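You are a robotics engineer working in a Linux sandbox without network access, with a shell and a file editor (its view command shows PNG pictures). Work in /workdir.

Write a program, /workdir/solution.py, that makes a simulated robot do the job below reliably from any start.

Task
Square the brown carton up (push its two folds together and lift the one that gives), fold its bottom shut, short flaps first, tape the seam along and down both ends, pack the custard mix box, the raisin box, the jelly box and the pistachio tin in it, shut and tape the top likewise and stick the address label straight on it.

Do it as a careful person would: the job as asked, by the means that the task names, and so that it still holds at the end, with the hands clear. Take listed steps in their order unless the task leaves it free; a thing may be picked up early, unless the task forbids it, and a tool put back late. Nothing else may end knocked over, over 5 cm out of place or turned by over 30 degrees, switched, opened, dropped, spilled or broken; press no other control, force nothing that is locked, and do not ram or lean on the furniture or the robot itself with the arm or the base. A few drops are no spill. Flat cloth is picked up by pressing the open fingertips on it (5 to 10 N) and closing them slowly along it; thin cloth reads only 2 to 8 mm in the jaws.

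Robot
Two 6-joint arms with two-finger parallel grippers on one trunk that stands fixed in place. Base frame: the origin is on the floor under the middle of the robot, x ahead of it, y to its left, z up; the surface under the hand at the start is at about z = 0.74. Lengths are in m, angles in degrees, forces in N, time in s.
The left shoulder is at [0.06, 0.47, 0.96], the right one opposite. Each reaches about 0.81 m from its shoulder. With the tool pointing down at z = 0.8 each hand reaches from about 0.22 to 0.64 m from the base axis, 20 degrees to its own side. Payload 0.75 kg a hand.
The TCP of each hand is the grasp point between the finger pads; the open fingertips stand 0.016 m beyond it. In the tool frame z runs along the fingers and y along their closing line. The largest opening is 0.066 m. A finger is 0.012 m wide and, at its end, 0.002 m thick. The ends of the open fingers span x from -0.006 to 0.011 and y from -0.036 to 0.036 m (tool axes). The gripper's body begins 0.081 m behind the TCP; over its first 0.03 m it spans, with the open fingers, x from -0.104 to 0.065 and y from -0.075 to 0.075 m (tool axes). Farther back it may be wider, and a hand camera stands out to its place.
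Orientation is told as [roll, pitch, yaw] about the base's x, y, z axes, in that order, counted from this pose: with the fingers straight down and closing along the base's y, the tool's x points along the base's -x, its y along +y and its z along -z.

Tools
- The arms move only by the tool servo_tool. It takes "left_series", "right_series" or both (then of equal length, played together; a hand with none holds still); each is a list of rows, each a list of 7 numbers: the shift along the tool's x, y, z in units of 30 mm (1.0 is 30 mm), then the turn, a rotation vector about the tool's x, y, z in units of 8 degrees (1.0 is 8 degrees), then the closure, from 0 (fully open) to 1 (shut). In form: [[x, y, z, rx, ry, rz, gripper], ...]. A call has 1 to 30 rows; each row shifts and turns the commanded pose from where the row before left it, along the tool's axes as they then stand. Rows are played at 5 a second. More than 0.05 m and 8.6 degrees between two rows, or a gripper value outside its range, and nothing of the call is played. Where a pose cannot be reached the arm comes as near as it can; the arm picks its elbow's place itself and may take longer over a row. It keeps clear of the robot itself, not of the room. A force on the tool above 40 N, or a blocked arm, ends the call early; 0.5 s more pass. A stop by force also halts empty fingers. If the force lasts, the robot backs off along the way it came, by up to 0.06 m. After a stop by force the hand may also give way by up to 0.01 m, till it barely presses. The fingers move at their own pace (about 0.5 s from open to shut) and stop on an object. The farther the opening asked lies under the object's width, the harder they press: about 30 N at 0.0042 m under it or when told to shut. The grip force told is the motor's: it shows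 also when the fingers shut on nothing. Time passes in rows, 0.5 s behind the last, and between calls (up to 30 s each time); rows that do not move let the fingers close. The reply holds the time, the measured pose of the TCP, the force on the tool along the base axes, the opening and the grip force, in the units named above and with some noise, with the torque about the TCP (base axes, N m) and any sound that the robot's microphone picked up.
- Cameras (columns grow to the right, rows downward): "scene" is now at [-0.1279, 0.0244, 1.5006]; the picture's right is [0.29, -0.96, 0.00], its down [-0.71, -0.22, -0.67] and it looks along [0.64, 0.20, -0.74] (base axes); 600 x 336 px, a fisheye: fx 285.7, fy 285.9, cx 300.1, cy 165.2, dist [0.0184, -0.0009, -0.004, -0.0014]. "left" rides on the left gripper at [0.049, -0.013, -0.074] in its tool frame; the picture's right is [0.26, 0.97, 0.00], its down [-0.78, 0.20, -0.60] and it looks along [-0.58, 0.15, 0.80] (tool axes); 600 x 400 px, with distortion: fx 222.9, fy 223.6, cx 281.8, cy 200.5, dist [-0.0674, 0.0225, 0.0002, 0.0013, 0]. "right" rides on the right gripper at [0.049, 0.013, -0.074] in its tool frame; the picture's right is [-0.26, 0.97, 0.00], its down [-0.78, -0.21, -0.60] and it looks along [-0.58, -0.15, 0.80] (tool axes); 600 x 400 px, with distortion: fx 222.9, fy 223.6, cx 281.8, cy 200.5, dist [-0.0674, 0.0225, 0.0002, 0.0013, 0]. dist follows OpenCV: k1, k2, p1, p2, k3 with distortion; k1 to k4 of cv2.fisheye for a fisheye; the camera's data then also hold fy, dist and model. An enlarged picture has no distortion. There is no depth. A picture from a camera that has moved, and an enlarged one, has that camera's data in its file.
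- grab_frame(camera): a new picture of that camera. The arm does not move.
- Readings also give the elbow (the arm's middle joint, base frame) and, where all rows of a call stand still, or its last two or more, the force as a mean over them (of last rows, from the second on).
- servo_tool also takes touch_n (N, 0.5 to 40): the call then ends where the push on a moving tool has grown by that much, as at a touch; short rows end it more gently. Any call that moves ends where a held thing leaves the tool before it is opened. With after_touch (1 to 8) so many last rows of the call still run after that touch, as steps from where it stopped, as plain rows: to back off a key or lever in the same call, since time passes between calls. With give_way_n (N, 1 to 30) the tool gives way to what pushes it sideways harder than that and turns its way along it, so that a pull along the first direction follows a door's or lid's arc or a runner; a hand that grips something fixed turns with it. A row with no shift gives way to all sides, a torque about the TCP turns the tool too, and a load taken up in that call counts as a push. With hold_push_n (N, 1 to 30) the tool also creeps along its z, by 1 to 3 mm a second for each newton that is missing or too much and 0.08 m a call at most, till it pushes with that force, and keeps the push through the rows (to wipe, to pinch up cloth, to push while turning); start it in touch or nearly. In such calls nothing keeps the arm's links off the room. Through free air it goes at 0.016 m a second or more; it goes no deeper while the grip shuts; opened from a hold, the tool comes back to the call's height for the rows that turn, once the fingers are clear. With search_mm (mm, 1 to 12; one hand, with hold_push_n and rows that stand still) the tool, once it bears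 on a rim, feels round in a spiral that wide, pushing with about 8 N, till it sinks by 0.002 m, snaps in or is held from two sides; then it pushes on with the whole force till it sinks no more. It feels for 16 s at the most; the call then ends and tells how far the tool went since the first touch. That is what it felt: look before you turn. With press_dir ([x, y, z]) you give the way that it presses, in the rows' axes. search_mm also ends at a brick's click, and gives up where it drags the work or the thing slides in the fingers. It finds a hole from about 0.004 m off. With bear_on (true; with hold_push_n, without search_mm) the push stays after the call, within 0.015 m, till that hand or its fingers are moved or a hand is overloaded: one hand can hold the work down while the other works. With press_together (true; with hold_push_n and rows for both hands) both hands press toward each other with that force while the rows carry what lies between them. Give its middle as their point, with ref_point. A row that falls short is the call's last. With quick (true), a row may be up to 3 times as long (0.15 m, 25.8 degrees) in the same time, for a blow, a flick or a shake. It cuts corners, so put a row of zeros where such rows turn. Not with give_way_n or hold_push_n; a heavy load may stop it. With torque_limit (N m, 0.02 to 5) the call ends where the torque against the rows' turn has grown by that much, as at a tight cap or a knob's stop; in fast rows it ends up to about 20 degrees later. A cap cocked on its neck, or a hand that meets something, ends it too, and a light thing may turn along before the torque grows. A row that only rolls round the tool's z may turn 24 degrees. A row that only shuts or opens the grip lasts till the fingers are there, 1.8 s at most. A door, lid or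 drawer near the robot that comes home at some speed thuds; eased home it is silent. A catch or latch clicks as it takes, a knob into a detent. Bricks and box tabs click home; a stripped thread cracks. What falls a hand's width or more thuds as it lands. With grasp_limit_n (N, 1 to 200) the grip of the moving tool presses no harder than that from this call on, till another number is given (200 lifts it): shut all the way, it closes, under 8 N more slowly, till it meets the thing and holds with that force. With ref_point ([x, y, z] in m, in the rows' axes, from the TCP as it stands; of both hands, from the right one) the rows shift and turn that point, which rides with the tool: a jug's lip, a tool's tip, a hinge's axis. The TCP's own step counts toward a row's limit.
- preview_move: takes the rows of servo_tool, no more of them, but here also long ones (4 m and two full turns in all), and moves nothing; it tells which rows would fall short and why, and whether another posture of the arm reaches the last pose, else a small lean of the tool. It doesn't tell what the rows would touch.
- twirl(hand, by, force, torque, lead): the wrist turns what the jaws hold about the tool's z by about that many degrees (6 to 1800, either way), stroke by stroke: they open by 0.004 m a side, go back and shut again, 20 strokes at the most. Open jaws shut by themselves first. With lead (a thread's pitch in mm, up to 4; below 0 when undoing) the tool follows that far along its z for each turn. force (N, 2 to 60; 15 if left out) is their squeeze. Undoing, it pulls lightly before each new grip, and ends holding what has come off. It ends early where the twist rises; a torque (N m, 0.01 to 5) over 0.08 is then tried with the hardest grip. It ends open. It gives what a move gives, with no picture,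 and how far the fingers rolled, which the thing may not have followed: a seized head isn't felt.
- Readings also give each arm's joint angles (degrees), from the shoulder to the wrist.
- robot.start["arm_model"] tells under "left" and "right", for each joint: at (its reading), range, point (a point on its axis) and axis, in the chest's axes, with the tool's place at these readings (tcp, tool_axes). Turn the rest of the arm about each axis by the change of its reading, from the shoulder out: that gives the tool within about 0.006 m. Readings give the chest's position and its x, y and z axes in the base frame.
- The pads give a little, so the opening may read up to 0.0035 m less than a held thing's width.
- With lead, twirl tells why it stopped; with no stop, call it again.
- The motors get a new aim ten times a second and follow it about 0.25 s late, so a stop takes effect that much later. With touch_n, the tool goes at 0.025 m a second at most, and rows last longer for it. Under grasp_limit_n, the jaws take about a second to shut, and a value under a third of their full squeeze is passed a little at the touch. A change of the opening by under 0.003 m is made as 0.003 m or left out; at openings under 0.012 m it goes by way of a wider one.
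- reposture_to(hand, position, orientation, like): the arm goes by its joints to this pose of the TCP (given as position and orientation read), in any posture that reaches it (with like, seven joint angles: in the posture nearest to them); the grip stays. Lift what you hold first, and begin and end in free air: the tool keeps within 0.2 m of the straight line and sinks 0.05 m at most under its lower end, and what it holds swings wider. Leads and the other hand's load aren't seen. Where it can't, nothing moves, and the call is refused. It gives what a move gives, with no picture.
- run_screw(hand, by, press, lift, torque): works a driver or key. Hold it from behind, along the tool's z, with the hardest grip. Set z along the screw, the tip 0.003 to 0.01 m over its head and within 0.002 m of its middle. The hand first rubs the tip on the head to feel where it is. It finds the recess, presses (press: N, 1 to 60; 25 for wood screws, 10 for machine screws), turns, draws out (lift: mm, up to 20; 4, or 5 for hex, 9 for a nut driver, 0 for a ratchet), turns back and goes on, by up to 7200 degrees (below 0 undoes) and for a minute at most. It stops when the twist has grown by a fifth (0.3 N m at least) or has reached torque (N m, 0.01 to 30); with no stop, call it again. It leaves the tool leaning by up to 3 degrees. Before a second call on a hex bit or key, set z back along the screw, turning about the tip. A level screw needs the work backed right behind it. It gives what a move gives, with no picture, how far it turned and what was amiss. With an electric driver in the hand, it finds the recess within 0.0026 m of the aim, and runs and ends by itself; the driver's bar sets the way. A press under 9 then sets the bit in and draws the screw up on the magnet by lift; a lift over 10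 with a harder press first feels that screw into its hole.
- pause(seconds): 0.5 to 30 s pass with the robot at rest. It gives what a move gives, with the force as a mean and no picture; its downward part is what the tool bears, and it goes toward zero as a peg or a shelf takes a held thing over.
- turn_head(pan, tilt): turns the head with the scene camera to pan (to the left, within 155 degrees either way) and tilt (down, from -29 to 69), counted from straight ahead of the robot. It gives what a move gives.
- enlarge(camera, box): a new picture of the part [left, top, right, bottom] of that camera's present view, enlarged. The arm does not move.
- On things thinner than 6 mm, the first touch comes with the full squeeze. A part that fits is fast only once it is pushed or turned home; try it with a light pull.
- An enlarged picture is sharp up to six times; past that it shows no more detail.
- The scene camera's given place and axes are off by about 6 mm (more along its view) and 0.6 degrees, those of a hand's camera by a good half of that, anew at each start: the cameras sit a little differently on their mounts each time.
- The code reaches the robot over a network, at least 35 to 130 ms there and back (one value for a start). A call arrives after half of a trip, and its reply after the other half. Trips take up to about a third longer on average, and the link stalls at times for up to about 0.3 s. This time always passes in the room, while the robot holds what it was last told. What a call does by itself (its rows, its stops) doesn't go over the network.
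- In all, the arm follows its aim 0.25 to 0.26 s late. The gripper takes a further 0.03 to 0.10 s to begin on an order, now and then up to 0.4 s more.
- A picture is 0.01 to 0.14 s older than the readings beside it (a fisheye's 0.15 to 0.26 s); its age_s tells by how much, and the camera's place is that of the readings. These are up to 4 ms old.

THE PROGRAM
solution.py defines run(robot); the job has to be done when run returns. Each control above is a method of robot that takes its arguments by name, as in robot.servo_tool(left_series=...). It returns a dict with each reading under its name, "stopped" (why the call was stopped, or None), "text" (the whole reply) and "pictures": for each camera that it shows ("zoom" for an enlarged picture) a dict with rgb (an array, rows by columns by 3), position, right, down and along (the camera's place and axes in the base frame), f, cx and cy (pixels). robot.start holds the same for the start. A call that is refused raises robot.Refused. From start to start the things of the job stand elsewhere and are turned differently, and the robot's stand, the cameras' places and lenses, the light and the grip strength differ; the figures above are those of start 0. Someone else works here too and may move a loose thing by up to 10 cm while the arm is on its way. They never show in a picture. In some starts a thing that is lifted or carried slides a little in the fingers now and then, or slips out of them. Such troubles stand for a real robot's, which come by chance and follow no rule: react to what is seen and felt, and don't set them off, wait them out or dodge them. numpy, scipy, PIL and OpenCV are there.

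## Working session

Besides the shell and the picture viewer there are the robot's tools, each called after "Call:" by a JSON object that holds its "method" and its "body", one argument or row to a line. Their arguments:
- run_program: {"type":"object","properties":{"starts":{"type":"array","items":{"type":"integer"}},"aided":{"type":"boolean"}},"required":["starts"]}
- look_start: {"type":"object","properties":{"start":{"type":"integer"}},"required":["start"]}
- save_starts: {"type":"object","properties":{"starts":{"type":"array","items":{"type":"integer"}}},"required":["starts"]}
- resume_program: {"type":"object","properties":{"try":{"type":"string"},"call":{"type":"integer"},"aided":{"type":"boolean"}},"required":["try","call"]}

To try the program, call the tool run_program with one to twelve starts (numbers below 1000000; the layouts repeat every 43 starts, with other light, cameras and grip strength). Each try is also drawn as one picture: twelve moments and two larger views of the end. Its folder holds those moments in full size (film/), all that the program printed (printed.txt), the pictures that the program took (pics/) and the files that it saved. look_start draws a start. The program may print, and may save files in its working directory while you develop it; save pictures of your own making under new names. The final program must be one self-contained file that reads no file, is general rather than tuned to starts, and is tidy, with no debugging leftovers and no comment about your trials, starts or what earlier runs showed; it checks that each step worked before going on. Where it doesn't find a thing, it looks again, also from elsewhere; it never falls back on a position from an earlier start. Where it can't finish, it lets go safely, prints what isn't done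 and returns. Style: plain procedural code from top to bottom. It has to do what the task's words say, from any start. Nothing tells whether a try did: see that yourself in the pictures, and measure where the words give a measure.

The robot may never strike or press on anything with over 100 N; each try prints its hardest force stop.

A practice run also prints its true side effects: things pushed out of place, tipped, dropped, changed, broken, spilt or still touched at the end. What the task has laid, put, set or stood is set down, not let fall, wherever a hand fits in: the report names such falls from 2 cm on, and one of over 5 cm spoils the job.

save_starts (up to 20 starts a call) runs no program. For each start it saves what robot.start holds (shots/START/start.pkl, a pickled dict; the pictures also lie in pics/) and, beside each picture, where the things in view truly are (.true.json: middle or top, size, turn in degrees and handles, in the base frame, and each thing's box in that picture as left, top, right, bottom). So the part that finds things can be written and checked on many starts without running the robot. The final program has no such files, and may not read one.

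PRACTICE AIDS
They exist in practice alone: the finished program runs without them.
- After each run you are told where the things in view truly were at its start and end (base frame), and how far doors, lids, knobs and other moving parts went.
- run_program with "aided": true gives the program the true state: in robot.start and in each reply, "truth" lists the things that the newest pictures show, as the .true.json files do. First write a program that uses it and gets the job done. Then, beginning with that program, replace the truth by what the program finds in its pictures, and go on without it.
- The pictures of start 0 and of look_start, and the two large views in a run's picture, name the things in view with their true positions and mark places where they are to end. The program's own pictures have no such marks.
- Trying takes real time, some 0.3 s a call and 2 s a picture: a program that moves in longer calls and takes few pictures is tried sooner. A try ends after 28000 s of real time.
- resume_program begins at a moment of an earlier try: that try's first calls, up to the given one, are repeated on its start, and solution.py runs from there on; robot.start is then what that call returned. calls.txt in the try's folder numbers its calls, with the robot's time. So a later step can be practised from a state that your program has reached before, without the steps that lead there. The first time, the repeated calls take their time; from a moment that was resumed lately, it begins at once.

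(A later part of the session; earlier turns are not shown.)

Call:
{"method": "run_program", "body": {
  "starts": [2,45,44,48,54,56,58,59,60,61,62,63],
  "aided": true
}}

```text
start 2: the program ran to its end; ended at 1486 s after 968 calls; force stops 0; side effects: kit board was pushed out of place; picture: runs/110_start2/film.png
truly, at the start (base frame, m): custard mix box middle [0.329, -0.092, 0.771], turned -97.0 degrees; brown carton inside top [0.38, -0.312, 0.818], turned -97.0 degrees; raisin box middle [0.436, -0.116, 0.765], turned -97.0 degrees; jelly box middle [0.457, 0.002, 0.764], turned -13.0 degrees; pistachio tin middle [0.351, 0.031, 0.771], turned -100.0 degrees; address label middle [0.648, -0.159, 0.815], turned -89.0 degrees; brown carton back bottom flap middle [0.317, -0.455, 0.751], turned to 0.0 degrees (shut 90.0, open 0.0); brown carton front bottom flap middle [0.336, -0.306, 0.742], turned to 0.0 degrees (shut 90.0, open 0.0); brown carton left bottom flap middle [0.344, -0.277, 0.748], turned to 0.0 degrees (shut 90.0, open 0.0); brown carton back wall middle [0.408, -0.466, 0.751], turned to 178.0 degrees (shut 90.0, open 0.0); brown carton left wall middle [0.43, -0.288, 0.748], turned to 2.0 degrees (shut 90.0, open 0.0); brown carton back top flap middle [0.498, -0.478, 0.751], turned to 0.0 degrees (shut 90.0, open 0.0); brown carton left top flap middle [0.517, -0.299, 0.748], turned to 0.0 degrees (shut 90.0, open 0.0); brown carton front top flap middle [0.517, -0.329, 0.742], turned to 0.0 degrees (shut 90.0, open 0.0)
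truly, at the end (base frame, m): brown carton middle [0.37, -0.158, 0.795], turned -81.0 degrees; raisin box middle [0.286, -0.126, 0.805], turned 99.0 degrees; address label middle [0.263, -0.171, 0.85], turned 8.0 degrees; red tape gun middle [0.522, -0.774, 0.769], turned 25.0 degrees; brown carton right wall middle [0.31, -0.275, 0.795], turned to 90.1 degrees (shut 90.0, open 0.0); brown carton right top flap middle [0.305, -0.238, 0.844], turned to 89.8 degrees (shut 90.0, open 0.0)
truly, parts that move: brown carton back bottom flap turns from 90 (shut) to 0 (open) degrees: 0 at the start, -12.1 to 90.3 on the way, 90 at the end; brown carton front bottom flap turns from 90 (shut) to 0 (open) degrees: 0 at the start, -2.2 to 90.3 on the way, 90 at the end; brown carton left bottom flap turns from 90 (shut) to 0 (open) degrees: 0 at the start, 0 to 105.6 on the way, 89.7 at the end; brown carton back wall turns from 90 (shut) to 0 (open) degrees: 178 at the start, 45 to 178 on the way, 89.9 at the end; brown carton left wall turns from 90 (shut) to 0 (open) degrees: 2 at the start, 2 to 135 on the way, 90.1 at the end; brown carton back top flap turns from 90 (shut) to 0 (open) degrees: 0 at the start, -50.5 to 90.3 on the way, 90.2 at the end; brown carton left top flap turns from 90 (shut) to 0 (open) degrees: 0 at the start, -6.3 to 105.7 on the way, 89.8 at the end; brown carton front top flap turns from 90 (shut) to 0 (open) degrees: 0 at the start, -49.8 to 90.3 on the way, 90.2 at the end

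start 45: the program ran to its end; ended at 1610 s after 1055 calls; force stops 0; side effects: kit board was pushed out of place; picture: runs/110_start45/film.png
truly, at the start (base frame, m): custard mix box middle [0.329, -0.092, 0.771], turned -97.0 degrees; brown carton inside top [0.38, -0.312, 0.818], turned -97.0 degrees; raisin box middle [0.436, -0.116, 0.765], turned -97.0 degrees; jelly box middle [0.457, 0.002, 0.764], turned -13.0 degrees; pistachio tin middle [0.351, 0.031, 0.771], turned -100.0 degrees; address label middle [0.648, -0.159, 0.815], turned -89.0 degrees; brown carton back bottom flap middle [0.317, -0.455, 0.751], turned to 0.0 degrees (shut 90.0, open 0.0); brown carton back wall middle [0.408, -0.466, 0.751], turned to 178.0 degrees (shut 90.0, open 0.0); brown carton front bottom flap middle [0.336, -0.306, 0.742], turned to 0.0 degrees (shut 90.0, open 0.0); brown carton left bottom flap middle [0.344, -0.277, 0.748], turned to 0.0 degrees (shut 90.0, open 0.0); brown carton left wall middle [0.43, -0.288, 0.748], turned to 2.0 degrees (shut 90.0, open 0.0); brown carton back top flap middle [0.498, -0.478, 0.751], turned to 0.0 degrees (shut 90.0, open 0.0); brown carton front top flap middle [0.517, -0.329, 0.742], turned to 0.0 degrees (shut 90.0, open 0.0); brown carton left top flap middle [0.517, -0.299, 0.748], turned to 0.0 degrees (shut 90.0, open 0.0); goods board middle [0.397, -0.048, 0.745], turned -100.0 degrees
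truly, at the end (base frame, m): brown carton middle [0.367, -0.159, 0.795], turned -82.0 degrees; raisin box middle [0.284, -0.125, 0.805], turned 99.0 degrees; address label middle [0.259, -0.17, 0.85], turned 7.0 degrees; red tape gun middle [0.522, -0.771, 0.769], turned 24.0 degrees; brown carton right wall middle [0.306, -0.275, 0.795], turned to 90.2 degrees (shut 90.0, open 0.0); brown carton right top flap middle [0.301, -0.237, 0.844], turned to 89.8 degrees (shut 90.0, open 0.0)
truly, parts that move: brown carton back bottom flap turns from 90 (shut) to 0 (open) degrees: 0 at the start, -10.5 to 90.3 on the way, 90 at the end; brown carton back wall turns from 90 (shut) to 0 (open) degrees: 178 at the start, 45 to 178 on the way, 89.8 at the end; brown carton front bottom flap turns from 90 (shut) to 0 (open) degrees: 0 at the start, -2.5 to 90.3 on the way, 90 at the end; brown carton left bottom flap turns from 90 (shut) to 0 (open) degrees: 0 at the start, 0 to 105.8 on the way, 89.7 at the end; brown carton left wall turns from 90 (shut) to 0 (open) degrees: 2 at the start, 2 to 135 on the way, 90.2 at the end; brown carton back top flap turns from 90 (shut) to 0 (open) degrees: 0 at the start, -50.3 to 90.3 on the way, 90.2 at the end; brown carton front top flap turns from 90 (shut) to 0 (open) degrees: 0 at the start, -43.7 to 90.3 on the way, 90.1 at the end; brown carton left top flap turns from 90 (shut) to 0 (open) degrees: 0 at the start, -6.5 to 105.6 on the way, 89.8 at the end

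start 44: the program ran to its end; ended at 1232 s after 743 calls; force stops 0; side effects: none; picture: runs/110_start44/film.png
truly, at the start (base frame, m): brown carton middle [0.396, -0.119, 0.742], turned -88.0 degrees; custard mix box middle [0.338, 0.145, 0.771], turned -87.0 degrees; brown carton inside top [0.349, -0.121, 0.818], turned -88.0 degrees; raisin box middle [0.448, 0.14, 0.765], turned -87.0 degrees; jelly box middle [0.448, 0.26, 0.764], turned -3.0 degrees; pistachio tin middle [0.338, 0.27, 0.771], turned -90.0 degrees; address label middle [0.591, 0.16, 0.815], turned -122.0 degrees; goods board middle [0.398, 0.2, 0.745], turned -90.0 degrees; brown carton left bottom flap middle [0.308, -0.093, 0.748], turned to 0.0 degrees (shut 90.0, open 0.0); brown carton front bottom flap middle [0.305, -0.123, 0.742], turned to 0.0 degrees (shut 90.0, open 0.0); brown carton left wall middle [0.395, -0.089, 0.748], turned to 2.0 degrees (shut 90.0, open 0.0); brown carton back bottom flap middle [0.311, -0.273, 0.751], turned to 0.0 degrees (shut 90.0, open 0.0); brown carton left top flap middle [0.482, -0.086, 0.748], turned to 0.0 degrees (shut 90.0, open 0.0); label feeder middle [0.613, 0.146, 0.777], turned -122.0 degrees; brown carton front top flap middle [0.487, -0.116, 0.742], turned to 0.0 degrees (shut 90.0, open 0.0); brown carton back wall middle [0.402, -0.269, 0.751], turned to 178.0 degrees (shut 90.0, open 0.0)
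truly, at the end (base frame, m): brown carton middle [0.438, -0.166, 0.795], turned -59.0 degrees; raisin box middle [0.35, -0.166, 0.805], turned -59.0 degrees; address label middle [0.344, -0.226, 0.85], turned -149.0 degrees; red tape gun middle [0.534, -0.512, 0.769], turned 8.0 degrees; goods board middle [0.398, 0.2, 0.745], turned -90.0 degrees; brown carton right top flap middle [0.408, -0.265, 0.844], turned to 89.9 degrees (shut 90.0, open 0.0); brown carton right wall middle [0.428, -0.297, 0.795], turned to 89.8 degrees (shut 90.0, open 0.0)
truly, parts that move: brown carton left bottom flap turns from 90 (shut) to 0 (open) degrees: 0 at the start, 0 to 105.4 on the way, 89.7 at the end; brown carton front bottom flap turns from 90 (shut) to 0 (open) degrees: 0 at the start, -4.2 to 90.3 on the way, 90 at the end; brown carton left wall turns from 90 (shut) to 0 (open) degrees: 2 at the start, 2 to 134.2 on the way, 89.8 at the end; brown carton back bottom flap turns from 90 (shut) to 0 (open) degrees: 0 at the start, -12.2 to 90.3 on the way, 90 at the end; brown carton left top flap turns from 90 (shut) to 0 (open) degrees: 0 at the start, -5.1 to 105.5 on the way, 90 at the end; brown carton front top flap turns from 90 (shut) to 0 (open) degrees: 0 at the start, -37.9 to 90.3 on the way, 90.2 at the end; brown carton back wall turns from 90 (shut) to 0 (open) degrees: 178 at the start, 45.8 to 178 on the way, 90.2 at the end; brown carton right bottom flap turns from 90 (shut) to 0 (open) degrees: -0 at the start, -0 to 97.1 on the way, 89.7 at the end

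start 48: the program ran to its end; ended at 1825 s after 1125 calls; force stops 0; side effects: none; picture: runs/110_start48/film.png
truly, at the start (base frame, m): brown carton middle [0.412, -0.14, 0.742], turned -74.0 degrees; custard mix box middle [0.325, 0.15, 0.771], turned -103.0 degrees; brown carton inside top [0.366, -0.152, 0.818], turned -74.0 degrees; raisin box middle [0.429, 0.115, 0.765], turned -103.0 degrees; jelly box middle [0.462, 0.231, 0.764], turned -19.0 degrees; pistachio tin middle [0.359, 0.27, 0.771], turned -106.0 degrees; address label middle [0.594, 0.128, 0.815], turned -79.0 degrees; brown carton left bottom flap middle [0.319, -0.134, 0.748], turned to 0.0 degrees (shut 90.0, open 0.0); brown carton left wall middle [0.403, -0.111, 0.748], turned to 2.0 degrees (shut 90.0, open 0.0); brown carton front bottom flap middle [0.324, -0.164, 0.742], turned to 0.0 degrees (shut 90.0, open 0.0); goods board middle [0.398, 0.187, 0.745], turned -106.0 degrees; brown carton left top flap middle [0.488, -0.087, 0.748], turned to 0.0 degrees (shut 90.0, open 0.0); brown carton front top flap middle [0.5, -0.115, 0.742], turned to 0.0 degrees (shut 90.0, open 0.0); brown carton back bottom flap middle [0.364, -0.309, 0.751], turned to 0.0 degrees (shut 90.0, open 0.0); brown carton back wall middle [0.452, -0.284, 0.751], turned to 178.0 degrees (shut 90.0, open 0.0); brown carton back top flap middle [0.54, -0.26, 0.751], turned to 0.0 degrees (shut 90.0, open 0.0)
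truly, at the end (base frame, m): brown carton middle [0.438, -0.187, 0.795], turned -63.0 degrees; raisin box middle [0.348, -0.181, 0.805], turned 116.0 degrees; address label middle [0.341, -0.235, 0.85], turned -152.0 degrees; red tape gun middle [0.486, -0.582, 0.769], turned -4.0 degrees; brown carton right wall middle [0.417, -0.316, 0.795], turned to 90.9 degrees (shut 90.0, open 0.0); brown carton right top flap middle [0.4, -0.282, 0.844], turned to 89.9 degrees (shut 90.0, open 0.0); goods board middle [0.398, 0.187, 0.745], turned -106.0 degrees; brown carton back top flap middle [0.334, -0.237, 0.848], turned to 90.2 degrees (shut 90.0, open 0.0); brown carton back wall middle [0.3, -0.254, 0.795], turned to 89.1 degrees (shut 90.0, open 0.0)
truly, parts that move: brown carton left bottom flap turns from 90 (shut) to 0 (open) degrees: 0 at the start, 0 to 105.5 on the way, 89.7 at the end; brown carton left wall turns from 90 (shut) to 0 (open) degrees: 2 at the start, 2 to 135 on the way, 90.9 at the end; brown carton front bottom flap turns from 90 (shut) to 0 (open) degrees: 0 at the start, -2.8 to 90.3 on the way, 90 at the end; brown carton left top flap turns from 90 (shut) to 0 (open) degrees: 0 at the start, -5.3 to 99.9 on the way, 89.9 at the end; brown carton front top flap turns from 90 (shut) to 0 (open) degrees: 0 at the start, -41.1 to 90.3 on the way, 90.2 at the end; brown carton back bottom flap turns from 90 (shut) to 0 (open) degrees: 0 at the start, -11.1 to 90.3 on the way, 90 at the end; brown carton back wall turns from 90 (shut) to 0 (open) degrees: 178 at the start, 45 to 178 on the way, 89.1 at the end; brown carton back top flap turns from 90 (shut) to 0 (open) degrees: 0 at the start, -51.7 to 90.3 on the way, 90.2 at the end

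start 54: the program ran to its end; ended at 1251 s after 735 calls; force stops 0; side effects: none; picture: runs/110_start54/film.png
truly, at the start (base frame, m): brown carton middle [0.452, -0.134, 0.742], turned -104.0 degrees; custard mix box middle [0.288, 0.095, 0.771], turned -87.0 degrees; brown carton inside top [0.406, -0.123, 0.818], turned -104.0 degrees; raisin box middle [0.398, 0.09, 0.765], turned -87.0 degrees; jelly box middle [0.398, 0.21, 0.764], turned -3.0 degrees; pistachio tin middle [0.288, 0.22, 0.771], turned -90.0 degrees; address label middle [0.571, 0.067, 0.815], turned -70.0 degrees; brown carton front bottom flap middle [0.363, -0.112, 0.742], turned to 0.0 degrees (shut 90.0, open 0.0); brown carton left bottom flap middle [0.374, -0.084, 0.748], turned to 0.0 degrees (shut 90.0, open 0.0); brown carton left wall middle [0.459, -0.105, 0.748], turned to 2.0 degrees (shut 90.0, open 0.0); brown carton back bottom flap middle [0.328, -0.258, 0.751], turned to 0.0 degrees (shut 90.0, open 0.0); brown carton back wall middle [0.416, -0.28, 0.751], turned to 178.0 degrees (shut 90.0, open 0.0); brown carton left top flap middle [0.544, -0.126, 0.748], turned to 0.0 degrees (shut 90.0, open 0.0); brown carton front top flap middle [0.541, -0.156, 0.742], turned to 0.0 degrees (shut 90.0, open 0.0); brown carton back top flap middle [0.505, -0.301, 0.751], turned to 0.0 degrees (shut 90.0, open 0.0); goods board middle [0.348, 0.15, 0.745], turned -90.0 degrees
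truly, at the end (base frame, m): brown carton middle [0.436, -0.186, 0.795], turned -62.0 degrees; raisin box middle [0.348, -0.181, 0.805], turned 119.0 degrees; jelly box middle [0.391, -0.262, 0.803], turned -62.0 degrees; address label middle [0.34, -0.233, 0.85], turned -150.0 degrees; red tape gun middle [0.478, -0.544, 0.769], turned 36.0 degrees; brown carton right top flap middle [0.401, -0.281, 0.844], turned to 89.9 degrees (shut 90.0, open 0.0); brown carton right wall middle [0.418, -0.315, 0.795], turned to 91.2 degrees (shut 90.0, open 0.0); brown carton back top flap middle [0.333, -0.238, 0.848], turned to 90.2 degrees (shut 90.0, open 0.0); brown carton back wall middle [0.299, -0.256, 0.795], turned to 88.8 degrees (shut 90.0, open 0.0); goods board middle [0.348, 0.15, 0.745], turned -90.0 degrees
truly, parts that move: brown carton front bottom flap turns from 90 (shut) to 0 (open) degrees: 0 at the start, -2.3 to 90.3 on the way, 90 at the end; brown carton left bottom flap turns from 90 (shut) to 0 (open) degrees: 0 at the start, 0 to 105.7 on the way, 89.7 at the end; brown carton left wall turns from 90 (shut) to 0 (open) degrees: 2 at the start, 2 to 135 on the way, 91.2 at the end; brown carton back bottom flap turns from 90 (shut) to 0 (open) degrees: 0 at the start, -10.5 to 90.3 on the way, 90 at the end; brown carton back wall turns from 90 (shut) to 0 (open) degrees: 178 at the start, 45 to 178 on the way, 88.8 at the end; brown carton left top flap turns from 90 (shut) to 0 (open) degrees: 0 at the start, -5 to 105.4 on the way, 89.9 at the end; brown carton front top flap turns from 90 (shut) to 0 (open) degrees: 0 at the start, -38.8 to 90.3 on the way, 90.2 at the end; brown carton back top flap turns from 90 (shut) to 0 (open) degrees: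 0 at the start, -48.9 to 90.3 on the way, 90.2 at the end

start 56: the program ran to its end; ended at 1184 s after 722 calls; force stops 0; side effects: none; picture: runs/110_start56/film.png
truly, at the start (base frame, m): brown carton middle [0.393, -0.032, 0.742], turned -76.0 degrees; custard mix box middle [0.311, 0.178, 0.771], turned -86.0 degrees; brown carton inside top [0.348, -0.043, 0.818], turned -76.0 degrees; raisin box middle [0.421, 0.174, 0.765], turned -86.0 degrees; jelly box middle [0.419, 0.294, 0.764], turned -2.0 degrees; pistachio tin middle [0.309, 0.303, 0.771], turned -89.0 degrees; address label middle [0.632, 0.216, 0.815], turned -97.0 degrees; brown carton left bottom flap middle [0.301, -0.023, 0.748], turned to 0.0 degrees (shut 90.0, open 0.0); brown carton front bottom flap middle [0.305, -0.053, 0.742], turned to 0.0 degrees (shut 90.0, open 0.0); brown carton left wall middle [0.386, -0.002, 0.748], turned to 2.0 degrees (shut 90.0, open 0.0); brown carton back bottom flap middle [0.34, -0.199, 0.751], turned to 0.0 degrees (shut 90.0, open 0.0); brown carton back wall middle [0.429, -0.177, 0.751], turned to 178.0 degrees (shut 90.0, open 0.0); goods board middle [0.37, 0.234, 0.745], turned -89.0 degrees; brown carton left top flap middle [0.471, 0.018, 0.748], turned to 0.0 degrees (shut 90.0, open 0.0); brown carton front top flap middle [0.482, -0.01, 0.742], turned to 0.0 degrees (shut 90.0, open 0.0); brown carton back top flap middle [0.518, -0.155, 0.751], turned to 0.0 degrees (shut 90.0, open 0.0)
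truly, at the end (base frame, m): brown carton middle [0.432, -0.184, 0.795], turned -62.0 degrees; raisin box middle [0.342, -0.182, 0.805], turned 118.0 degrees; address label middle [0.336, -0.237, 0.85], turned -152.0 degrees; goods board middle [0.37, 0.234, 0.745], turned -89.0 degrees; red tape gun middle [0.531, -0.478, 0.769], turned -18.0 degrees; brown carton right wall middle [0.414, -0.315, 0.795], turned to 89.3 degrees (shut 90.0, open 0.0); brown carton right top flap middle [0.396, -0.282, 0.844], turned to 89.9 degrees (shut 90.0, open 0.0); brown carton back top flap middle [0.33, -0.239, 0.848], turned to 90.2 degrees (shut 90.0, open 0.0); brown carton back wall middle [0.296, -0.257, 0.795], turned to 90.7 degrees (shut 90.0, open 0.0)
truly, parts that move: brown carton left bottom flap turns from 90 (shut) to 0 (open) degrees: 0 at the start, 0 to 105.6 on the way, 89.7 at the end; brown carton front bottom flap turns from 90 (shut) to 0 (open) degrees: 0 at the start, -4.2 to 90.3 on the way, 90 at the end; brown carton left wall turns from 90 (shut) to 0 (open) degrees: 2 at the start, 2 to 134 on the way, 89.3 at the end; brown carton back bottom flap turns from 90 (shut) to 0 (open) degrees: 0 at the start, -9.9 to 90.3 on the way, 90 at the end; brown carton back wall turns from 90 (shut) to 0 (open) degrees: 178 at the start, 46 to 178 on the way, 90.7 at the end; brown carton left top flap turns from 90 (shut) to 0 (open) degrees: 0 at the start, -5.1 to 103.1 on the way, 89.9 at the end; brown carton front top flap turns from 90 (shut) to 0 (open) degrees: 0 at the start, -46.7 to 90.3 on the way, 90.2 at the end; brown carton back top flap turns from 90 (shut) to 0 (open) degrees: 0 at the start, -50.5 to 90.3 on the way, 90.2 at the end

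start 58: the program ran to its end; ended at 1219 s after 733 calls; force stops 0; side effects: none; picture: runs/110_start58/film.png
truly, at the start (base frame, m): brown carton middle [0.36, -0.169, 0.742], turned -66.0 degrees; custard mix box middle [0.299, 0.081, 0.771], turned -94.0 degrees; brown carton inside top [0.316, -0.188, 0.818], turned -66.0 degrees; raisin box middle [0.408, 0.062, 0.765], turned -94.0 degrees; jelly box middle [0.423, 0.181, 0.764], turned -10.0 degrees; pistachio tin middle [0.315, 0.205, 0.771], turned -97.0 degrees; address label middle [0.596, 0.016, 0.815], turned -89.0 degrees; brown carton left wall middle [0.348, -0.142, 0.748], turned to 2.0 degrees (shut 90.0, open 0.0); brown carton left bottom flap middle [0.267, -0.177, 0.748], turned to 0.0 degrees (shut 90.0, open 0.0); brown carton front bottom flap middle [0.276, -0.206, 0.742], turned to 0.0 degrees (shut 90.0, open 0.0); brown carton back wall middle [0.42, -0.307, 0.751], turned to 178.0 degrees (shut 90.0, open 0.0); brown carton back bottom flap middle [0.336, -0.343, 0.751], turned to 0.0 degrees (shut 90.0, open 0.0); goods board middle [0.366, 0.128, 0.745], turned -97.0 degrees; brown carton left top flap middle [0.428, -0.107, 0.748], turned to 0.0 degrees (shut 90.0, open 0.0); brown carton front top flap middle [0.443, -0.133, 0.742], turned to 0.0 degrees (shut 90.0, open 0.0); brown carton back top flap middle [0.503, -0.27, 0.751], turned to 0.0 degrees (shut 90.0, open 0.0)
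truly, at the end (base frame, m): brown carton middle [0.442, -0.176, 0.795], turned -60.0 degrees; raisin box middle [0.353, -0.173, 0.805], turned 120.0 degrees; jelly box middle [0.398, -0.252, 0.803], turned -60.0 degrees; address label middle [0.351, -0.231, 0.85], turned -150.0 degrees; red tape gun middle [0.41, -0.624, 0.769], turned 4.0 degrees; brown carton right top flap middle [0.41, -0.273, 0.844], turned to 89.9 degrees (shut 90.0, open 0.0); brown carton right wall middle [0.429, -0.307, 0.795], turned to 90.2 degrees (shut 90.0, open 0.0); brown carton back top flap middle [0.342, -0.233, 0.848], turned to 90.2 degrees (shut 90.0, open 0.0); brown carton back wall middle [0.309, -0.252, 0.795], turned to 89.8 degrees (shut 90.0, open 0.0)
truly, parts that move: brown carton left wall turns from 90 (shut) to 0 (open) degrees: 2 at the start, 2 to 135 on the way, 90.2 at the end; brown carton left bottom flap turns from 90 (shut) to 0 (open) degrees: 0 at the start, 0 to 105.8 on the way, 89.7 at the end; brown carton front bottom flap turns from 90 (shut) to 0 (open) degrees: 0 at the start, -2 to 90.3 on the way, 90 at the end; brown carton back wall turns from 90 (shut) to 0 (open) degrees: 178 at the start, 45 to 178 on the way, 89.8 at the end; brown carton back bottom flap turns from 90 (shut) to 0 (open) degrees: 0 at the start, -11.7 to 90.3 on the way, 90 at the end; brown carton left top flap turns from 90 (shut) to 0 (open) degrees: 0 at the start, -11.6 to 105.6 on the way, 89.9 at the end; brown carton front top flap turns from 90 (shut) to 0 (open) degrees: 0 at the start, -29 to 90.3 on the way, 90.2 at the end; brown carton back top flap turns from 90 (shut) to 0 (open) degrees: 0 at the start, -52.8 to 90.3 on the way, 90.2 at the end

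start 59: the program ran to its end; ended at 1230 s after 714 calls; force stops 0; side effects: none; picture: runs/110_start59/film.png
truly, at the start (base frame, m): brown carton middle [0.391, -0.053, 0.742], turned -94.0 degrees; custard mix box middle [0.425, 0.294, 0.771], turned 86.0 degrees; brown carton inside top [0.344, -0.049, 0.818], turned -94.0 degrees; raisin box middle [0.317, 0.312, 0.765], turned 86.0 degrees; jelly box middle [0.302, 0.193, 0.764], turned 170.0 degrees; pistachio tin middle [0.41, 0.17, 0.771], turned 83.0 degrees; address label middle [0.621, 0.131, 0.815], turned -79.0 degrees; goods board middle [0.359, 0.247, 0.745], turned 83.0 degrees; brown carton left bottom flap middle [0.306, -0.016, 0.748], turned to 0.0 degrees (shut 90.0, open 0.0); brown carton front bottom flap middle [0.3, -0.046, 0.742], turned to 0.0 degrees (shut 90.0, open 0.0); brown carton left wall middle [0.393, -0.023, 0.748], turned to 2.0 degrees (shut 90.0, open 0.0); brown carton back bottom flap middle [0.289, -0.196, 0.751], turned to 0.0 degrees (shut 90.0, open 0.0); brown carton back wall middle [0.38, -0.202, 0.751], turned to 178.0 degrees (shut 90.0, open 0.0); brown carton left top flap middle [0.48, -0.029, 0.748], turned to 0.0 degrees (shut 90.0, open 0.0); brown carton front top flap middle [0.482, -0.059, 0.742], turned to 0.0 degrees (shut 90.0, open 0.0); brown carton back top flap middle [0.471, -0.209, 0.751], turned to 0.0 degrees (shut 90.0, open 0.0)
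truly, at the end (base frame, m): brown carton middle [0.435, -0.174, 0.795], turned -61.0 degrees; raisin box middle [0.345, -0.173, 0.805], turned -60.0 degrees; address label middle [0.347, -0.225, 0.85], turned -152.0 degrees; red tape gun middle [0.461, -0.519, 0.769], turned 8.0 degrees; goods board middle [0.359, 0.247, 0.745], turned 83.0 degrees; brown carton right wall middle [0.42, -0.305, 0.795], turned to 89.7 degrees (shut 90.0, open 0.0); brown carton right top flap middle [0.401, -0.271, 0.844], turned to 89.9 degrees (shut 90.0, open 0.0); brown carton back top flap middle [0.334, -0.23, 0.848], turned to 90.2 degrees (shut 90.0, open 0.0); brown carton back wall middle [0.301, -0.248, 0.795], turned to 90.3 degrees (shut 90.0, open 0.0)
truly, parts that move: brown carton left bottom flap turns from 90 (shut) to 0 (open) degrees: 0 at the start, 0 to 105.6 on the way, 89.7 at the end; brown carton front bottom flap turns from 90 (shut) to 0 (open) degrees: 0 at the start, -3.1 to 90.3 on the way, 90 at the end; brown carton left wall turns from 90 (shut) to 0 (open) degrees: 2 at the start, 2 to 135 on the way, 89.7 at the end; brown carton back bottom flap turns from 90 (shut) to 0 (open) degrees: 0 at the start, -11.8 to 90.3 on the way, 90 at the end; brown carton back wall turns from 90 (shut) to 0 (open) degrees: 178 at the start, 45 to 178 on the way, 90.3 at the end; brown carton left top flap turns from 90 (shut) to 0 (open) degrees: 0 at the start, -11.5 to 105.1 on the way, 89.9 at the end; brown carton front top flap turns from 90 (shut) to 0 (open) degrees: 0 at the start, -27.6 to 90.3 on the way, 90.1 at the end; brown carton back top flap turns from 90 (shut) to 0 (open) degrees: 0 at the start, -50.3 to 90.3 on the way, 90.2 at the end

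start 60: the program ran to its end; ended at 1226 s after 742 calls; force stops 0; side effects: none; picture: runs/110_start60/film.png
truly, at the start (base frame, m): brown carton middle [0.401, -0.031, 0.742], turned -71.0 degrees; custard mix box middle [0.324, 0.178, 0.771], turned -88.0 degrees; brown carton inside top [0.356, -0.046, 0.818], turned -71.0 degrees; raisin box middle [0.434, 0.171, 0.765], turned -88.0 degrees; jelly box middle [0.435, 0.291, 0.764], turned -4.0 degrees; pistachio tin middle [0.325, 0.303, 0.771], turned -91.0 degrees; address label middle [0.603, 0.163, 0.815], turned -59.0 degrees; goods board middle [0.384, 0.232, 0.745], turned -91.0 degrees; brown carton left bottom flap middle [0.308, -0.031, 0.748], turned to 0.0 degrees (shut 90.0, open 0.0); brown carton front bottom flap middle [0.314, -0.06, 0.742], turned to 0.0 degrees (shut 90.0, open 0.0); brown carton left wall middle [0.391, -0.003, 0.748], turned to 2.0 degrees (shut 90.0, open 0.0); brown carton back bottom flap middle [0.362, -0.202, 0.751], turned to 0.0 degrees (shut 90.0, open 0.0); brown carton left top flap middle [0.474, 0.025, 0.748], turned to 0.0 degrees (shut 90.0, open 0.0); brown carton back wall middle [0.449, -0.173, 0.751], turned to 178.0 degrees (shut 90.0, open 0.0); brown carton front top flap middle [0.487, -0.002, 0.742], turned to 0.0 degrees (shut 90.0, open 0.0); label feeder middle [0.626, 0.176, 0.777], turned -59.0 degrees
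truly, at the end (base frame, m): brown carton middle [0.439, -0.179, 0.795], turned -60.0 degrees; raisin box middle [0.351, -0.179, 0.805], turned 121.0 degrees; address label middle [0.349, -0.234, 0.85], turned -149.0 degrees; goods board middle [0.384, 0.232, 0.745], turned -91.0 degrees; red tape gun middle [0.511, -0.412, 0.769], turned -7.0 degrees; brown carton right top flap middle [0.407, -0.277, 0.844], turned to 89.9 degrees (shut 90.0, open 0.0); brown carton right wall middle [0.426, -0.31, 0.795], turned to 90.0 degrees (shut 90.0, open 0.0); brown carton back top flap middle [0.339, -0.237, 0.848], turned to 90.2 degrees (shut 90.0, open 0.0); brown carton back wall middle [0.306, -0.256, 0.795], turned to 90.0 degrees (shut 90.0, open 0.0)
truly, parts that move: brown carton left bottom flap turns from 90 (shut) to 0 (open) degrees: 0 at the start, 0 to 105.9 on the way, 89.7 at the end; brown carton front bottom flap turns from 90 (shut) to 0 (open) degrees: 0 at the start, -1.9 to 90.3 on the way, 90 at the end; brown carton left wall turns from 90 (shut) to 0 (open) degrees: 2 at the start, 2 to 135 on the way, 90 at the end; brown carton back bottom flap turns from 90 (shut) to 0 (open) degrees: 0 at the start, -11.2 to 90.3 on the way, 90 at the end; brown carton left top flap turns from 90 (shut) to 0 (open) degrees: 0 at the start, -9.5 to 105.4 on the way, 89.9 at the end; brown carton back wall turns from 90 (shut) to 0 (open) degrees: 178 at the start, 45 to 178 on the way, 90 at the end; brown carton front top flap turns from 90 (shut) to 0 (open) degrees: 0 at the start, -36.7 to 90.3 on the way, 90.2 at the end; brown carton back top flap turns from 90 (shut) to 0 (open) degrees: 0 at the start, -48 to 90.3 on the way, 90.2 at the end

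start 61: the program ran to its end; ended at 985 s after 510 calls; force stops 0; side effects: none; picture: runs/110_start61/film.png
truly, at the start (base frame, m): custard mix box middle [0.297, 0.206, 0.771], turned -88.0 degrees; brown carton inside top [0.259, -0.037, 0.818], turned -101.0 degrees; raisin box middle [0.407, 0.199, 0.765], turned -88.0 degrees; jelly box middle [0.409, 0.319, 0.764], turned -4.0 degrees; pistachio tin middle [0.299, 0.331, 0.771], turned -91.0 degrees; address label middle [0.524, 0.19, 0.815], turned -81.0 degrees; brown carton left wall middle [0.311, -0.017, 0.748], turned to 2.0 degrees (shut 90.0, open 0.0); brown carton left top flap middle [0.397, -0.033, 0.748], turned to 0.0 degrees (shut 90.0, open 0.0); brown carton front top flap middle [0.395, -0.064, 0.742], turned to 0.0 degrees (shut 90.0, open 0.0); brown carton left bottom flap middle [0.225, 0.0, 0.748], turned to 0.0 degrees (shut 90.0, open 0.0); brown carton front bottom flap middle [0.216, -0.029, 0.742], turned to 0.0 degrees (shut 90.0, open 0.0); brown carton back wall middle [0.277, -0.193, 0.751], turned to 178.0 degrees (shut 90.0, open 0.0); brown carton back top flap middle [0.367, -0.211, 0.751], turned to 0.0 degrees (shut 90.0, open 0.0); brown carton back bottom flap middle [0.187, -0.176, 0.751], turned to 0.0 degrees (shut 90.0, open 0.0); goods board middle [0.358, 0.26, 0.745], turned -91.0 degrees; label feeder middle [0.55, 0.194, 0.777], turned -81.0 degrees
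truly, at the end (base frame, m): brown carton middle [0.28, -0.231, 0.869], turned -66.0 degrees; custard mix box middle [0.297, 0.206, 0.771], turned -88.0 degrees; brown carton inside top [0.35, -0.2, 0.916], turned -66.0 degrees; raisin box middle [0.407, 0.199, 0.765], turned -88.0 degrees; jelly box middle [0.409, 0.319, 0.764], turned -4.0 degrees; pistachio tin middle [0.299, 0.331, 0.771], turned -91.0 degrees; address label middle [0.524, 0.19, 0.815], turned -81.0 degrees; red tape gun middle [0.32, -0.44, 0.789], turned 11.0 degrees; goods board middle [0.358, 0.26, 0.745], turned -91.0 degrees; brown carton right wall middle [0.394, -0.297, 0.869], turned to 89.8 degrees (shut 90.0, open 0.0); brown carton right bottom flap middle [0.379, -0.262, 0.92], turned to 87.2 degrees (shut 90.0, open 0.0); brown carton right top flap middle [0.394, -0.297, 0.782], turned to 0.0 degrees (shut 90.0, open 0.0); brown carton front bottom flap middle [0.308, -0.219, 0.946], turned to 52.2 degrees (shut 90.0, open 0.0); label feeder middle [0.55, 0.194, 0.777], turned -81.0 degrees
truly, parts that move: brown carton left wall turns from 90 (shut) to 0 (open) degrees: 2 at the start, 2 to 135 on the way, 89.8 at the end; brown carton left top flap turns from 90 (shut) to 0 (open) degrees: 0 at the start, 0 to 0 on the way, -0 at the end; brown carton front top flap turns from 90 (shut) to 0 (open) degrees: 0 at the start, -1.3 to 3.5 on the way, 1 at the end; brown carton left bottom flap turns from 90 (shut) to 0 (open) degrees: 0 at the start, 0 to 105.8 on the way, 87.2 at the end; brown carton front bottom flap turns from 90 (shut) to 0 (open) degrees: 0 at the start, -2.6 to 90.3 on the way, 52.2 at the end; brown carton back wall turns from 90 (shut) to 0 (open) degrees: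 178 at the start, 45 to 178 on the way, 90.2 at the end; brown carton back top flap turns from 90 (shut) to 0 (open) degrees: 0 at the start, -0.8 to 2.4 on the way, 1.1 at the end; brown carton back bottom flap turns from 90 (shut) to 0 (open) degrees: 0 at the start, -11.1 to 90.3 on the way, 51.8 at the end

start 62: the program ran to its end; ended at 1229 s after 726 calls; force stops 0; side effects: none; picture: runs/110_start62/film.png
truly, at the start (base frame, m): brown carton middle [0.397, -0.025, 0.742], turned -90.0 degrees; custard mix box middle [0.288, 0.195, 0.771], turned -87.0 degrees; brown carton inside top [0.35, -0.025, 0.818], turned -90.0 degrees; raisin box middle [0.398, 0.19, 0.765], turned -87.0 degrees; jelly box middle [0.398, 0.31, 0.764], turned -3.0 degrees; pistachio tin middle [0.288, 0.32, 0.771], turned -90.0 degrees; address label middle [0.572, 0.2, 0.815], turned -90.0 degrees; brown carton front bottom flap middle [0.306, -0.025, 0.742], turned to 0.0 degrees (shut 90.0, open 0.0); brown carton left bottom flap middle [0.31, 0.005, 0.748], turned to 0.0 degrees (shut 90.0, open 0.0); brown carton left wall middle [0.397, 0.005, 0.748], turned to 2.0 degrees (shut 90.0, open 0.0); brown carton back bottom flap middle [0.306, -0.175, 0.751], turned to 0.0 degrees (shut 90.0, open 0.0); brown carton back wall middle [0.397, -0.175, 0.751], turned to 178.0 degrees (shut 90.0, open 0.0); goods board middle [0.348, 0.25, 0.745], turned -90.0 degrees; brown carton left top flap middle [0.485, 0.005, 0.748], turned to 0.0 degrees (shut 90.0, open 0.0); brown carton front top flap middle [0.489, -0.025, 0.742], turned to 0.0 degrees (shut 90.0, open 0.0); brown carton back top flap middle [0.489, -0.175, 0.751], turned to 0.0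 degrees (shut 90.0, open 0.0)
truly, at the end (base frame, m): brown carton middle [0.433, -0.186, 0.795], turned -61.0 degrees; raisin box middle [0.341, -0.184, 0.805], turned 120.0 degrees; address label middle [0.34, -0.239, 0.85], turned -150.0 degrees; goods board middle [0.348, 0.25, 0.745], turned -90.0 degrees; red tape gun middle [0.477, -0.428, 0.769], turned 16.0 degrees; brown carton right top flap middle [0.4, -0.284, 0.844], turned to 89.8 degrees (shut 90.0, open 0.0); brown carton right wall middle [0.419, -0.317, 0.795], turned to 89.4 degrees (shut 90.0, open 0.0); brown carton back top flap middle [0.333, -0.243, 0.848], turned to 90.1 degrees (shut 90.0, open 0.0); brown carton back wall middle [0.3, -0.262, 0.795], turned to 90.6 degrees (shut 90.0, open 0.0)
truly, parts that move: brown carton front bottom flap turns from 90 (shut) to 0 (open) degrees: 0 at the start, -3.6 to 90.3 on the way, 90 at the end; brown carton left bottom flap turns from 90 (shut) to 0 (open) degrees: 0 at the start, 0 to 105.7 on the way, 89.7 at the end; brown carton left wall turns from 90 (shut) to 0 (open) degrees: 2 at the start, 2 to 135 on the way, 89.4 at the end; brown carton back bottom flap turns from 90 (shut) to 0 (open) degrees: 0 at the start, -9.8 to 90.3 on the way, 90 at the end; brown carton back wall turns from 90 (shut) to 0 (open) degrees: 178 at the start, 45 to 178 on the way, 90.6 at the end; brown carton left top flap turns from 90 (shut) to 0 (open) degrees: 0 at the start, -6.4 to 105.3 on the way, 89.8 at the end; brown carton front top flap turns from 90 (shut) to 0 (open) degrees: 0 at the start, -44.4 to 90.3 on the way, 90.1 at the end; brown carton back top flap turns from 90 (shut) to 0 (open) degrees: 0 at the start, -49.4 to 90.3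 on the way, 90.1 at the end

start 63: the program ran to its end; ended at 1276 s after 762 calls; force stops 0; side effects: none; picture: runs/110_start63/film.png
truly, at the start (base frame, m): brown carton middle [0.445, -0.128, 0.742], turned -94.0 degrees; custard mix box middle [0.32, 0.103, 0.771], turned -93.0 degrees; brown carton inside top [0.398, -0.125, 0.818], turned -94.0 degrees; raisin box middle [0.429, 0.087, 0.765], turned -93.0 degrees; jelly box middle [0.442, 0.206, 0.764], turned -9.0 degrees; pistachio tin middle [0.333, 0.227, 0.771], turned -96.0 degrees; address label middle [0.661, 0.092, 0.815], turned -115.0 degrees; brown carton back bottom flap middle [0.342, -0.271, 0.751], turned to 0.0 degrees (shut 90.0, open 0.0); brown carton back wall middle [0.433, -0.278, 0.751], turned to 178.0 degrees (shut 90.0, open 0.0); brown carton front bottom flap middle [0.353, -0.121, 0.742], turned to 0.0 degrees (shut 90.0, open 0.0); brown carton left bottom flap middle [0.36, -0.091, 0.748], turned to 0.0 degrees (shut 90.0, open 0.0); brown carton left wall middle [0.447, -0.098, 0.748], turned to 2.0 degrees (shut 90.0, open 0.0); brown carton back top flap middle [0.524, -0.285, 0.751], turned to 0.0 degrees (shut 90.0, open 0.0); brown carton front top flap middle [0.536, -0.135, 0.742], turned to 0.0 degrees (shut 90.0, open 0.0); brown carton left top flap middle [0.534, -0.105, 0.748], turned to 0.0 degrees (shut 90.0, open 0.0); goods board middle [0.386, 0.152, 0.745], turned -96.0 degrees
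truly, at the end (base frame, m): brown carton middle [0.446, -0.163, 0.795], turned -60.0 degrees; raisin box middle [0.359, -0.165, 0.805], turned 121.0 degrees; address label middle [0.354, -0.22, 0.85], turned -150.0 degrees; red tape gun middle [0.535, -0.543, 0.769], turned 2.0 degrees; brown carton right wall middle [0.434, -0.294, 0.795], turned to 90.1 degrees (shut 90.0, open 0.0); brown carton right top flap middle [0.415, -0.261, 0.844], turned to 89.9 degrees (shut 90.0, open 0.0); brown carton back top flap middle [0.346, -0.221, 0.848], turned to 90.2 degrees (shut 90.0, open 0.0)
truly, parts that move: brown carton back bottom flap turns from 90 (shut) to 0 (open) degrees: 0 at the start, -10.9 to 90.3 on the way, 90 at the end; brown carton back wall turns from 90 (shut) to 0 (open) degrees: 178 at the start, 45.5 to 178 on the way, 89.9 at the end; brown carton front bottom flap turns from 90 (shut) to 0 (open) degrees: 0 at the start, -3.2 to 90.3 on the way, 90 at the end; brown carton left bottom flap turns from 90 (shut) to 0 (open) degrees: 0 at the start, 0 to 105.7 on the way, 89.7 at the end; brown carton left wall turns from 90 (shut) to 0 (open) degrees: 2 at the start, 2 to 134.5 on the way, 90.1 at the end; brown carton back top flap turns from 90 (shut) to 0 (open) degrees: 0 at the start, -50.5 to 90.3 on the way, 90.2 at the end; brown carton front top flap turns from 90 (shut) to 0 (open) degrees: 0 at the start, -29.7 to 90.3 on the way, 90.2 at the end; brown carton left top flap turns from 90 (shut) to 0 (open) degrees: 0 at the start, -11.4 to 105.9 on the way, 89.9 at the end
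```

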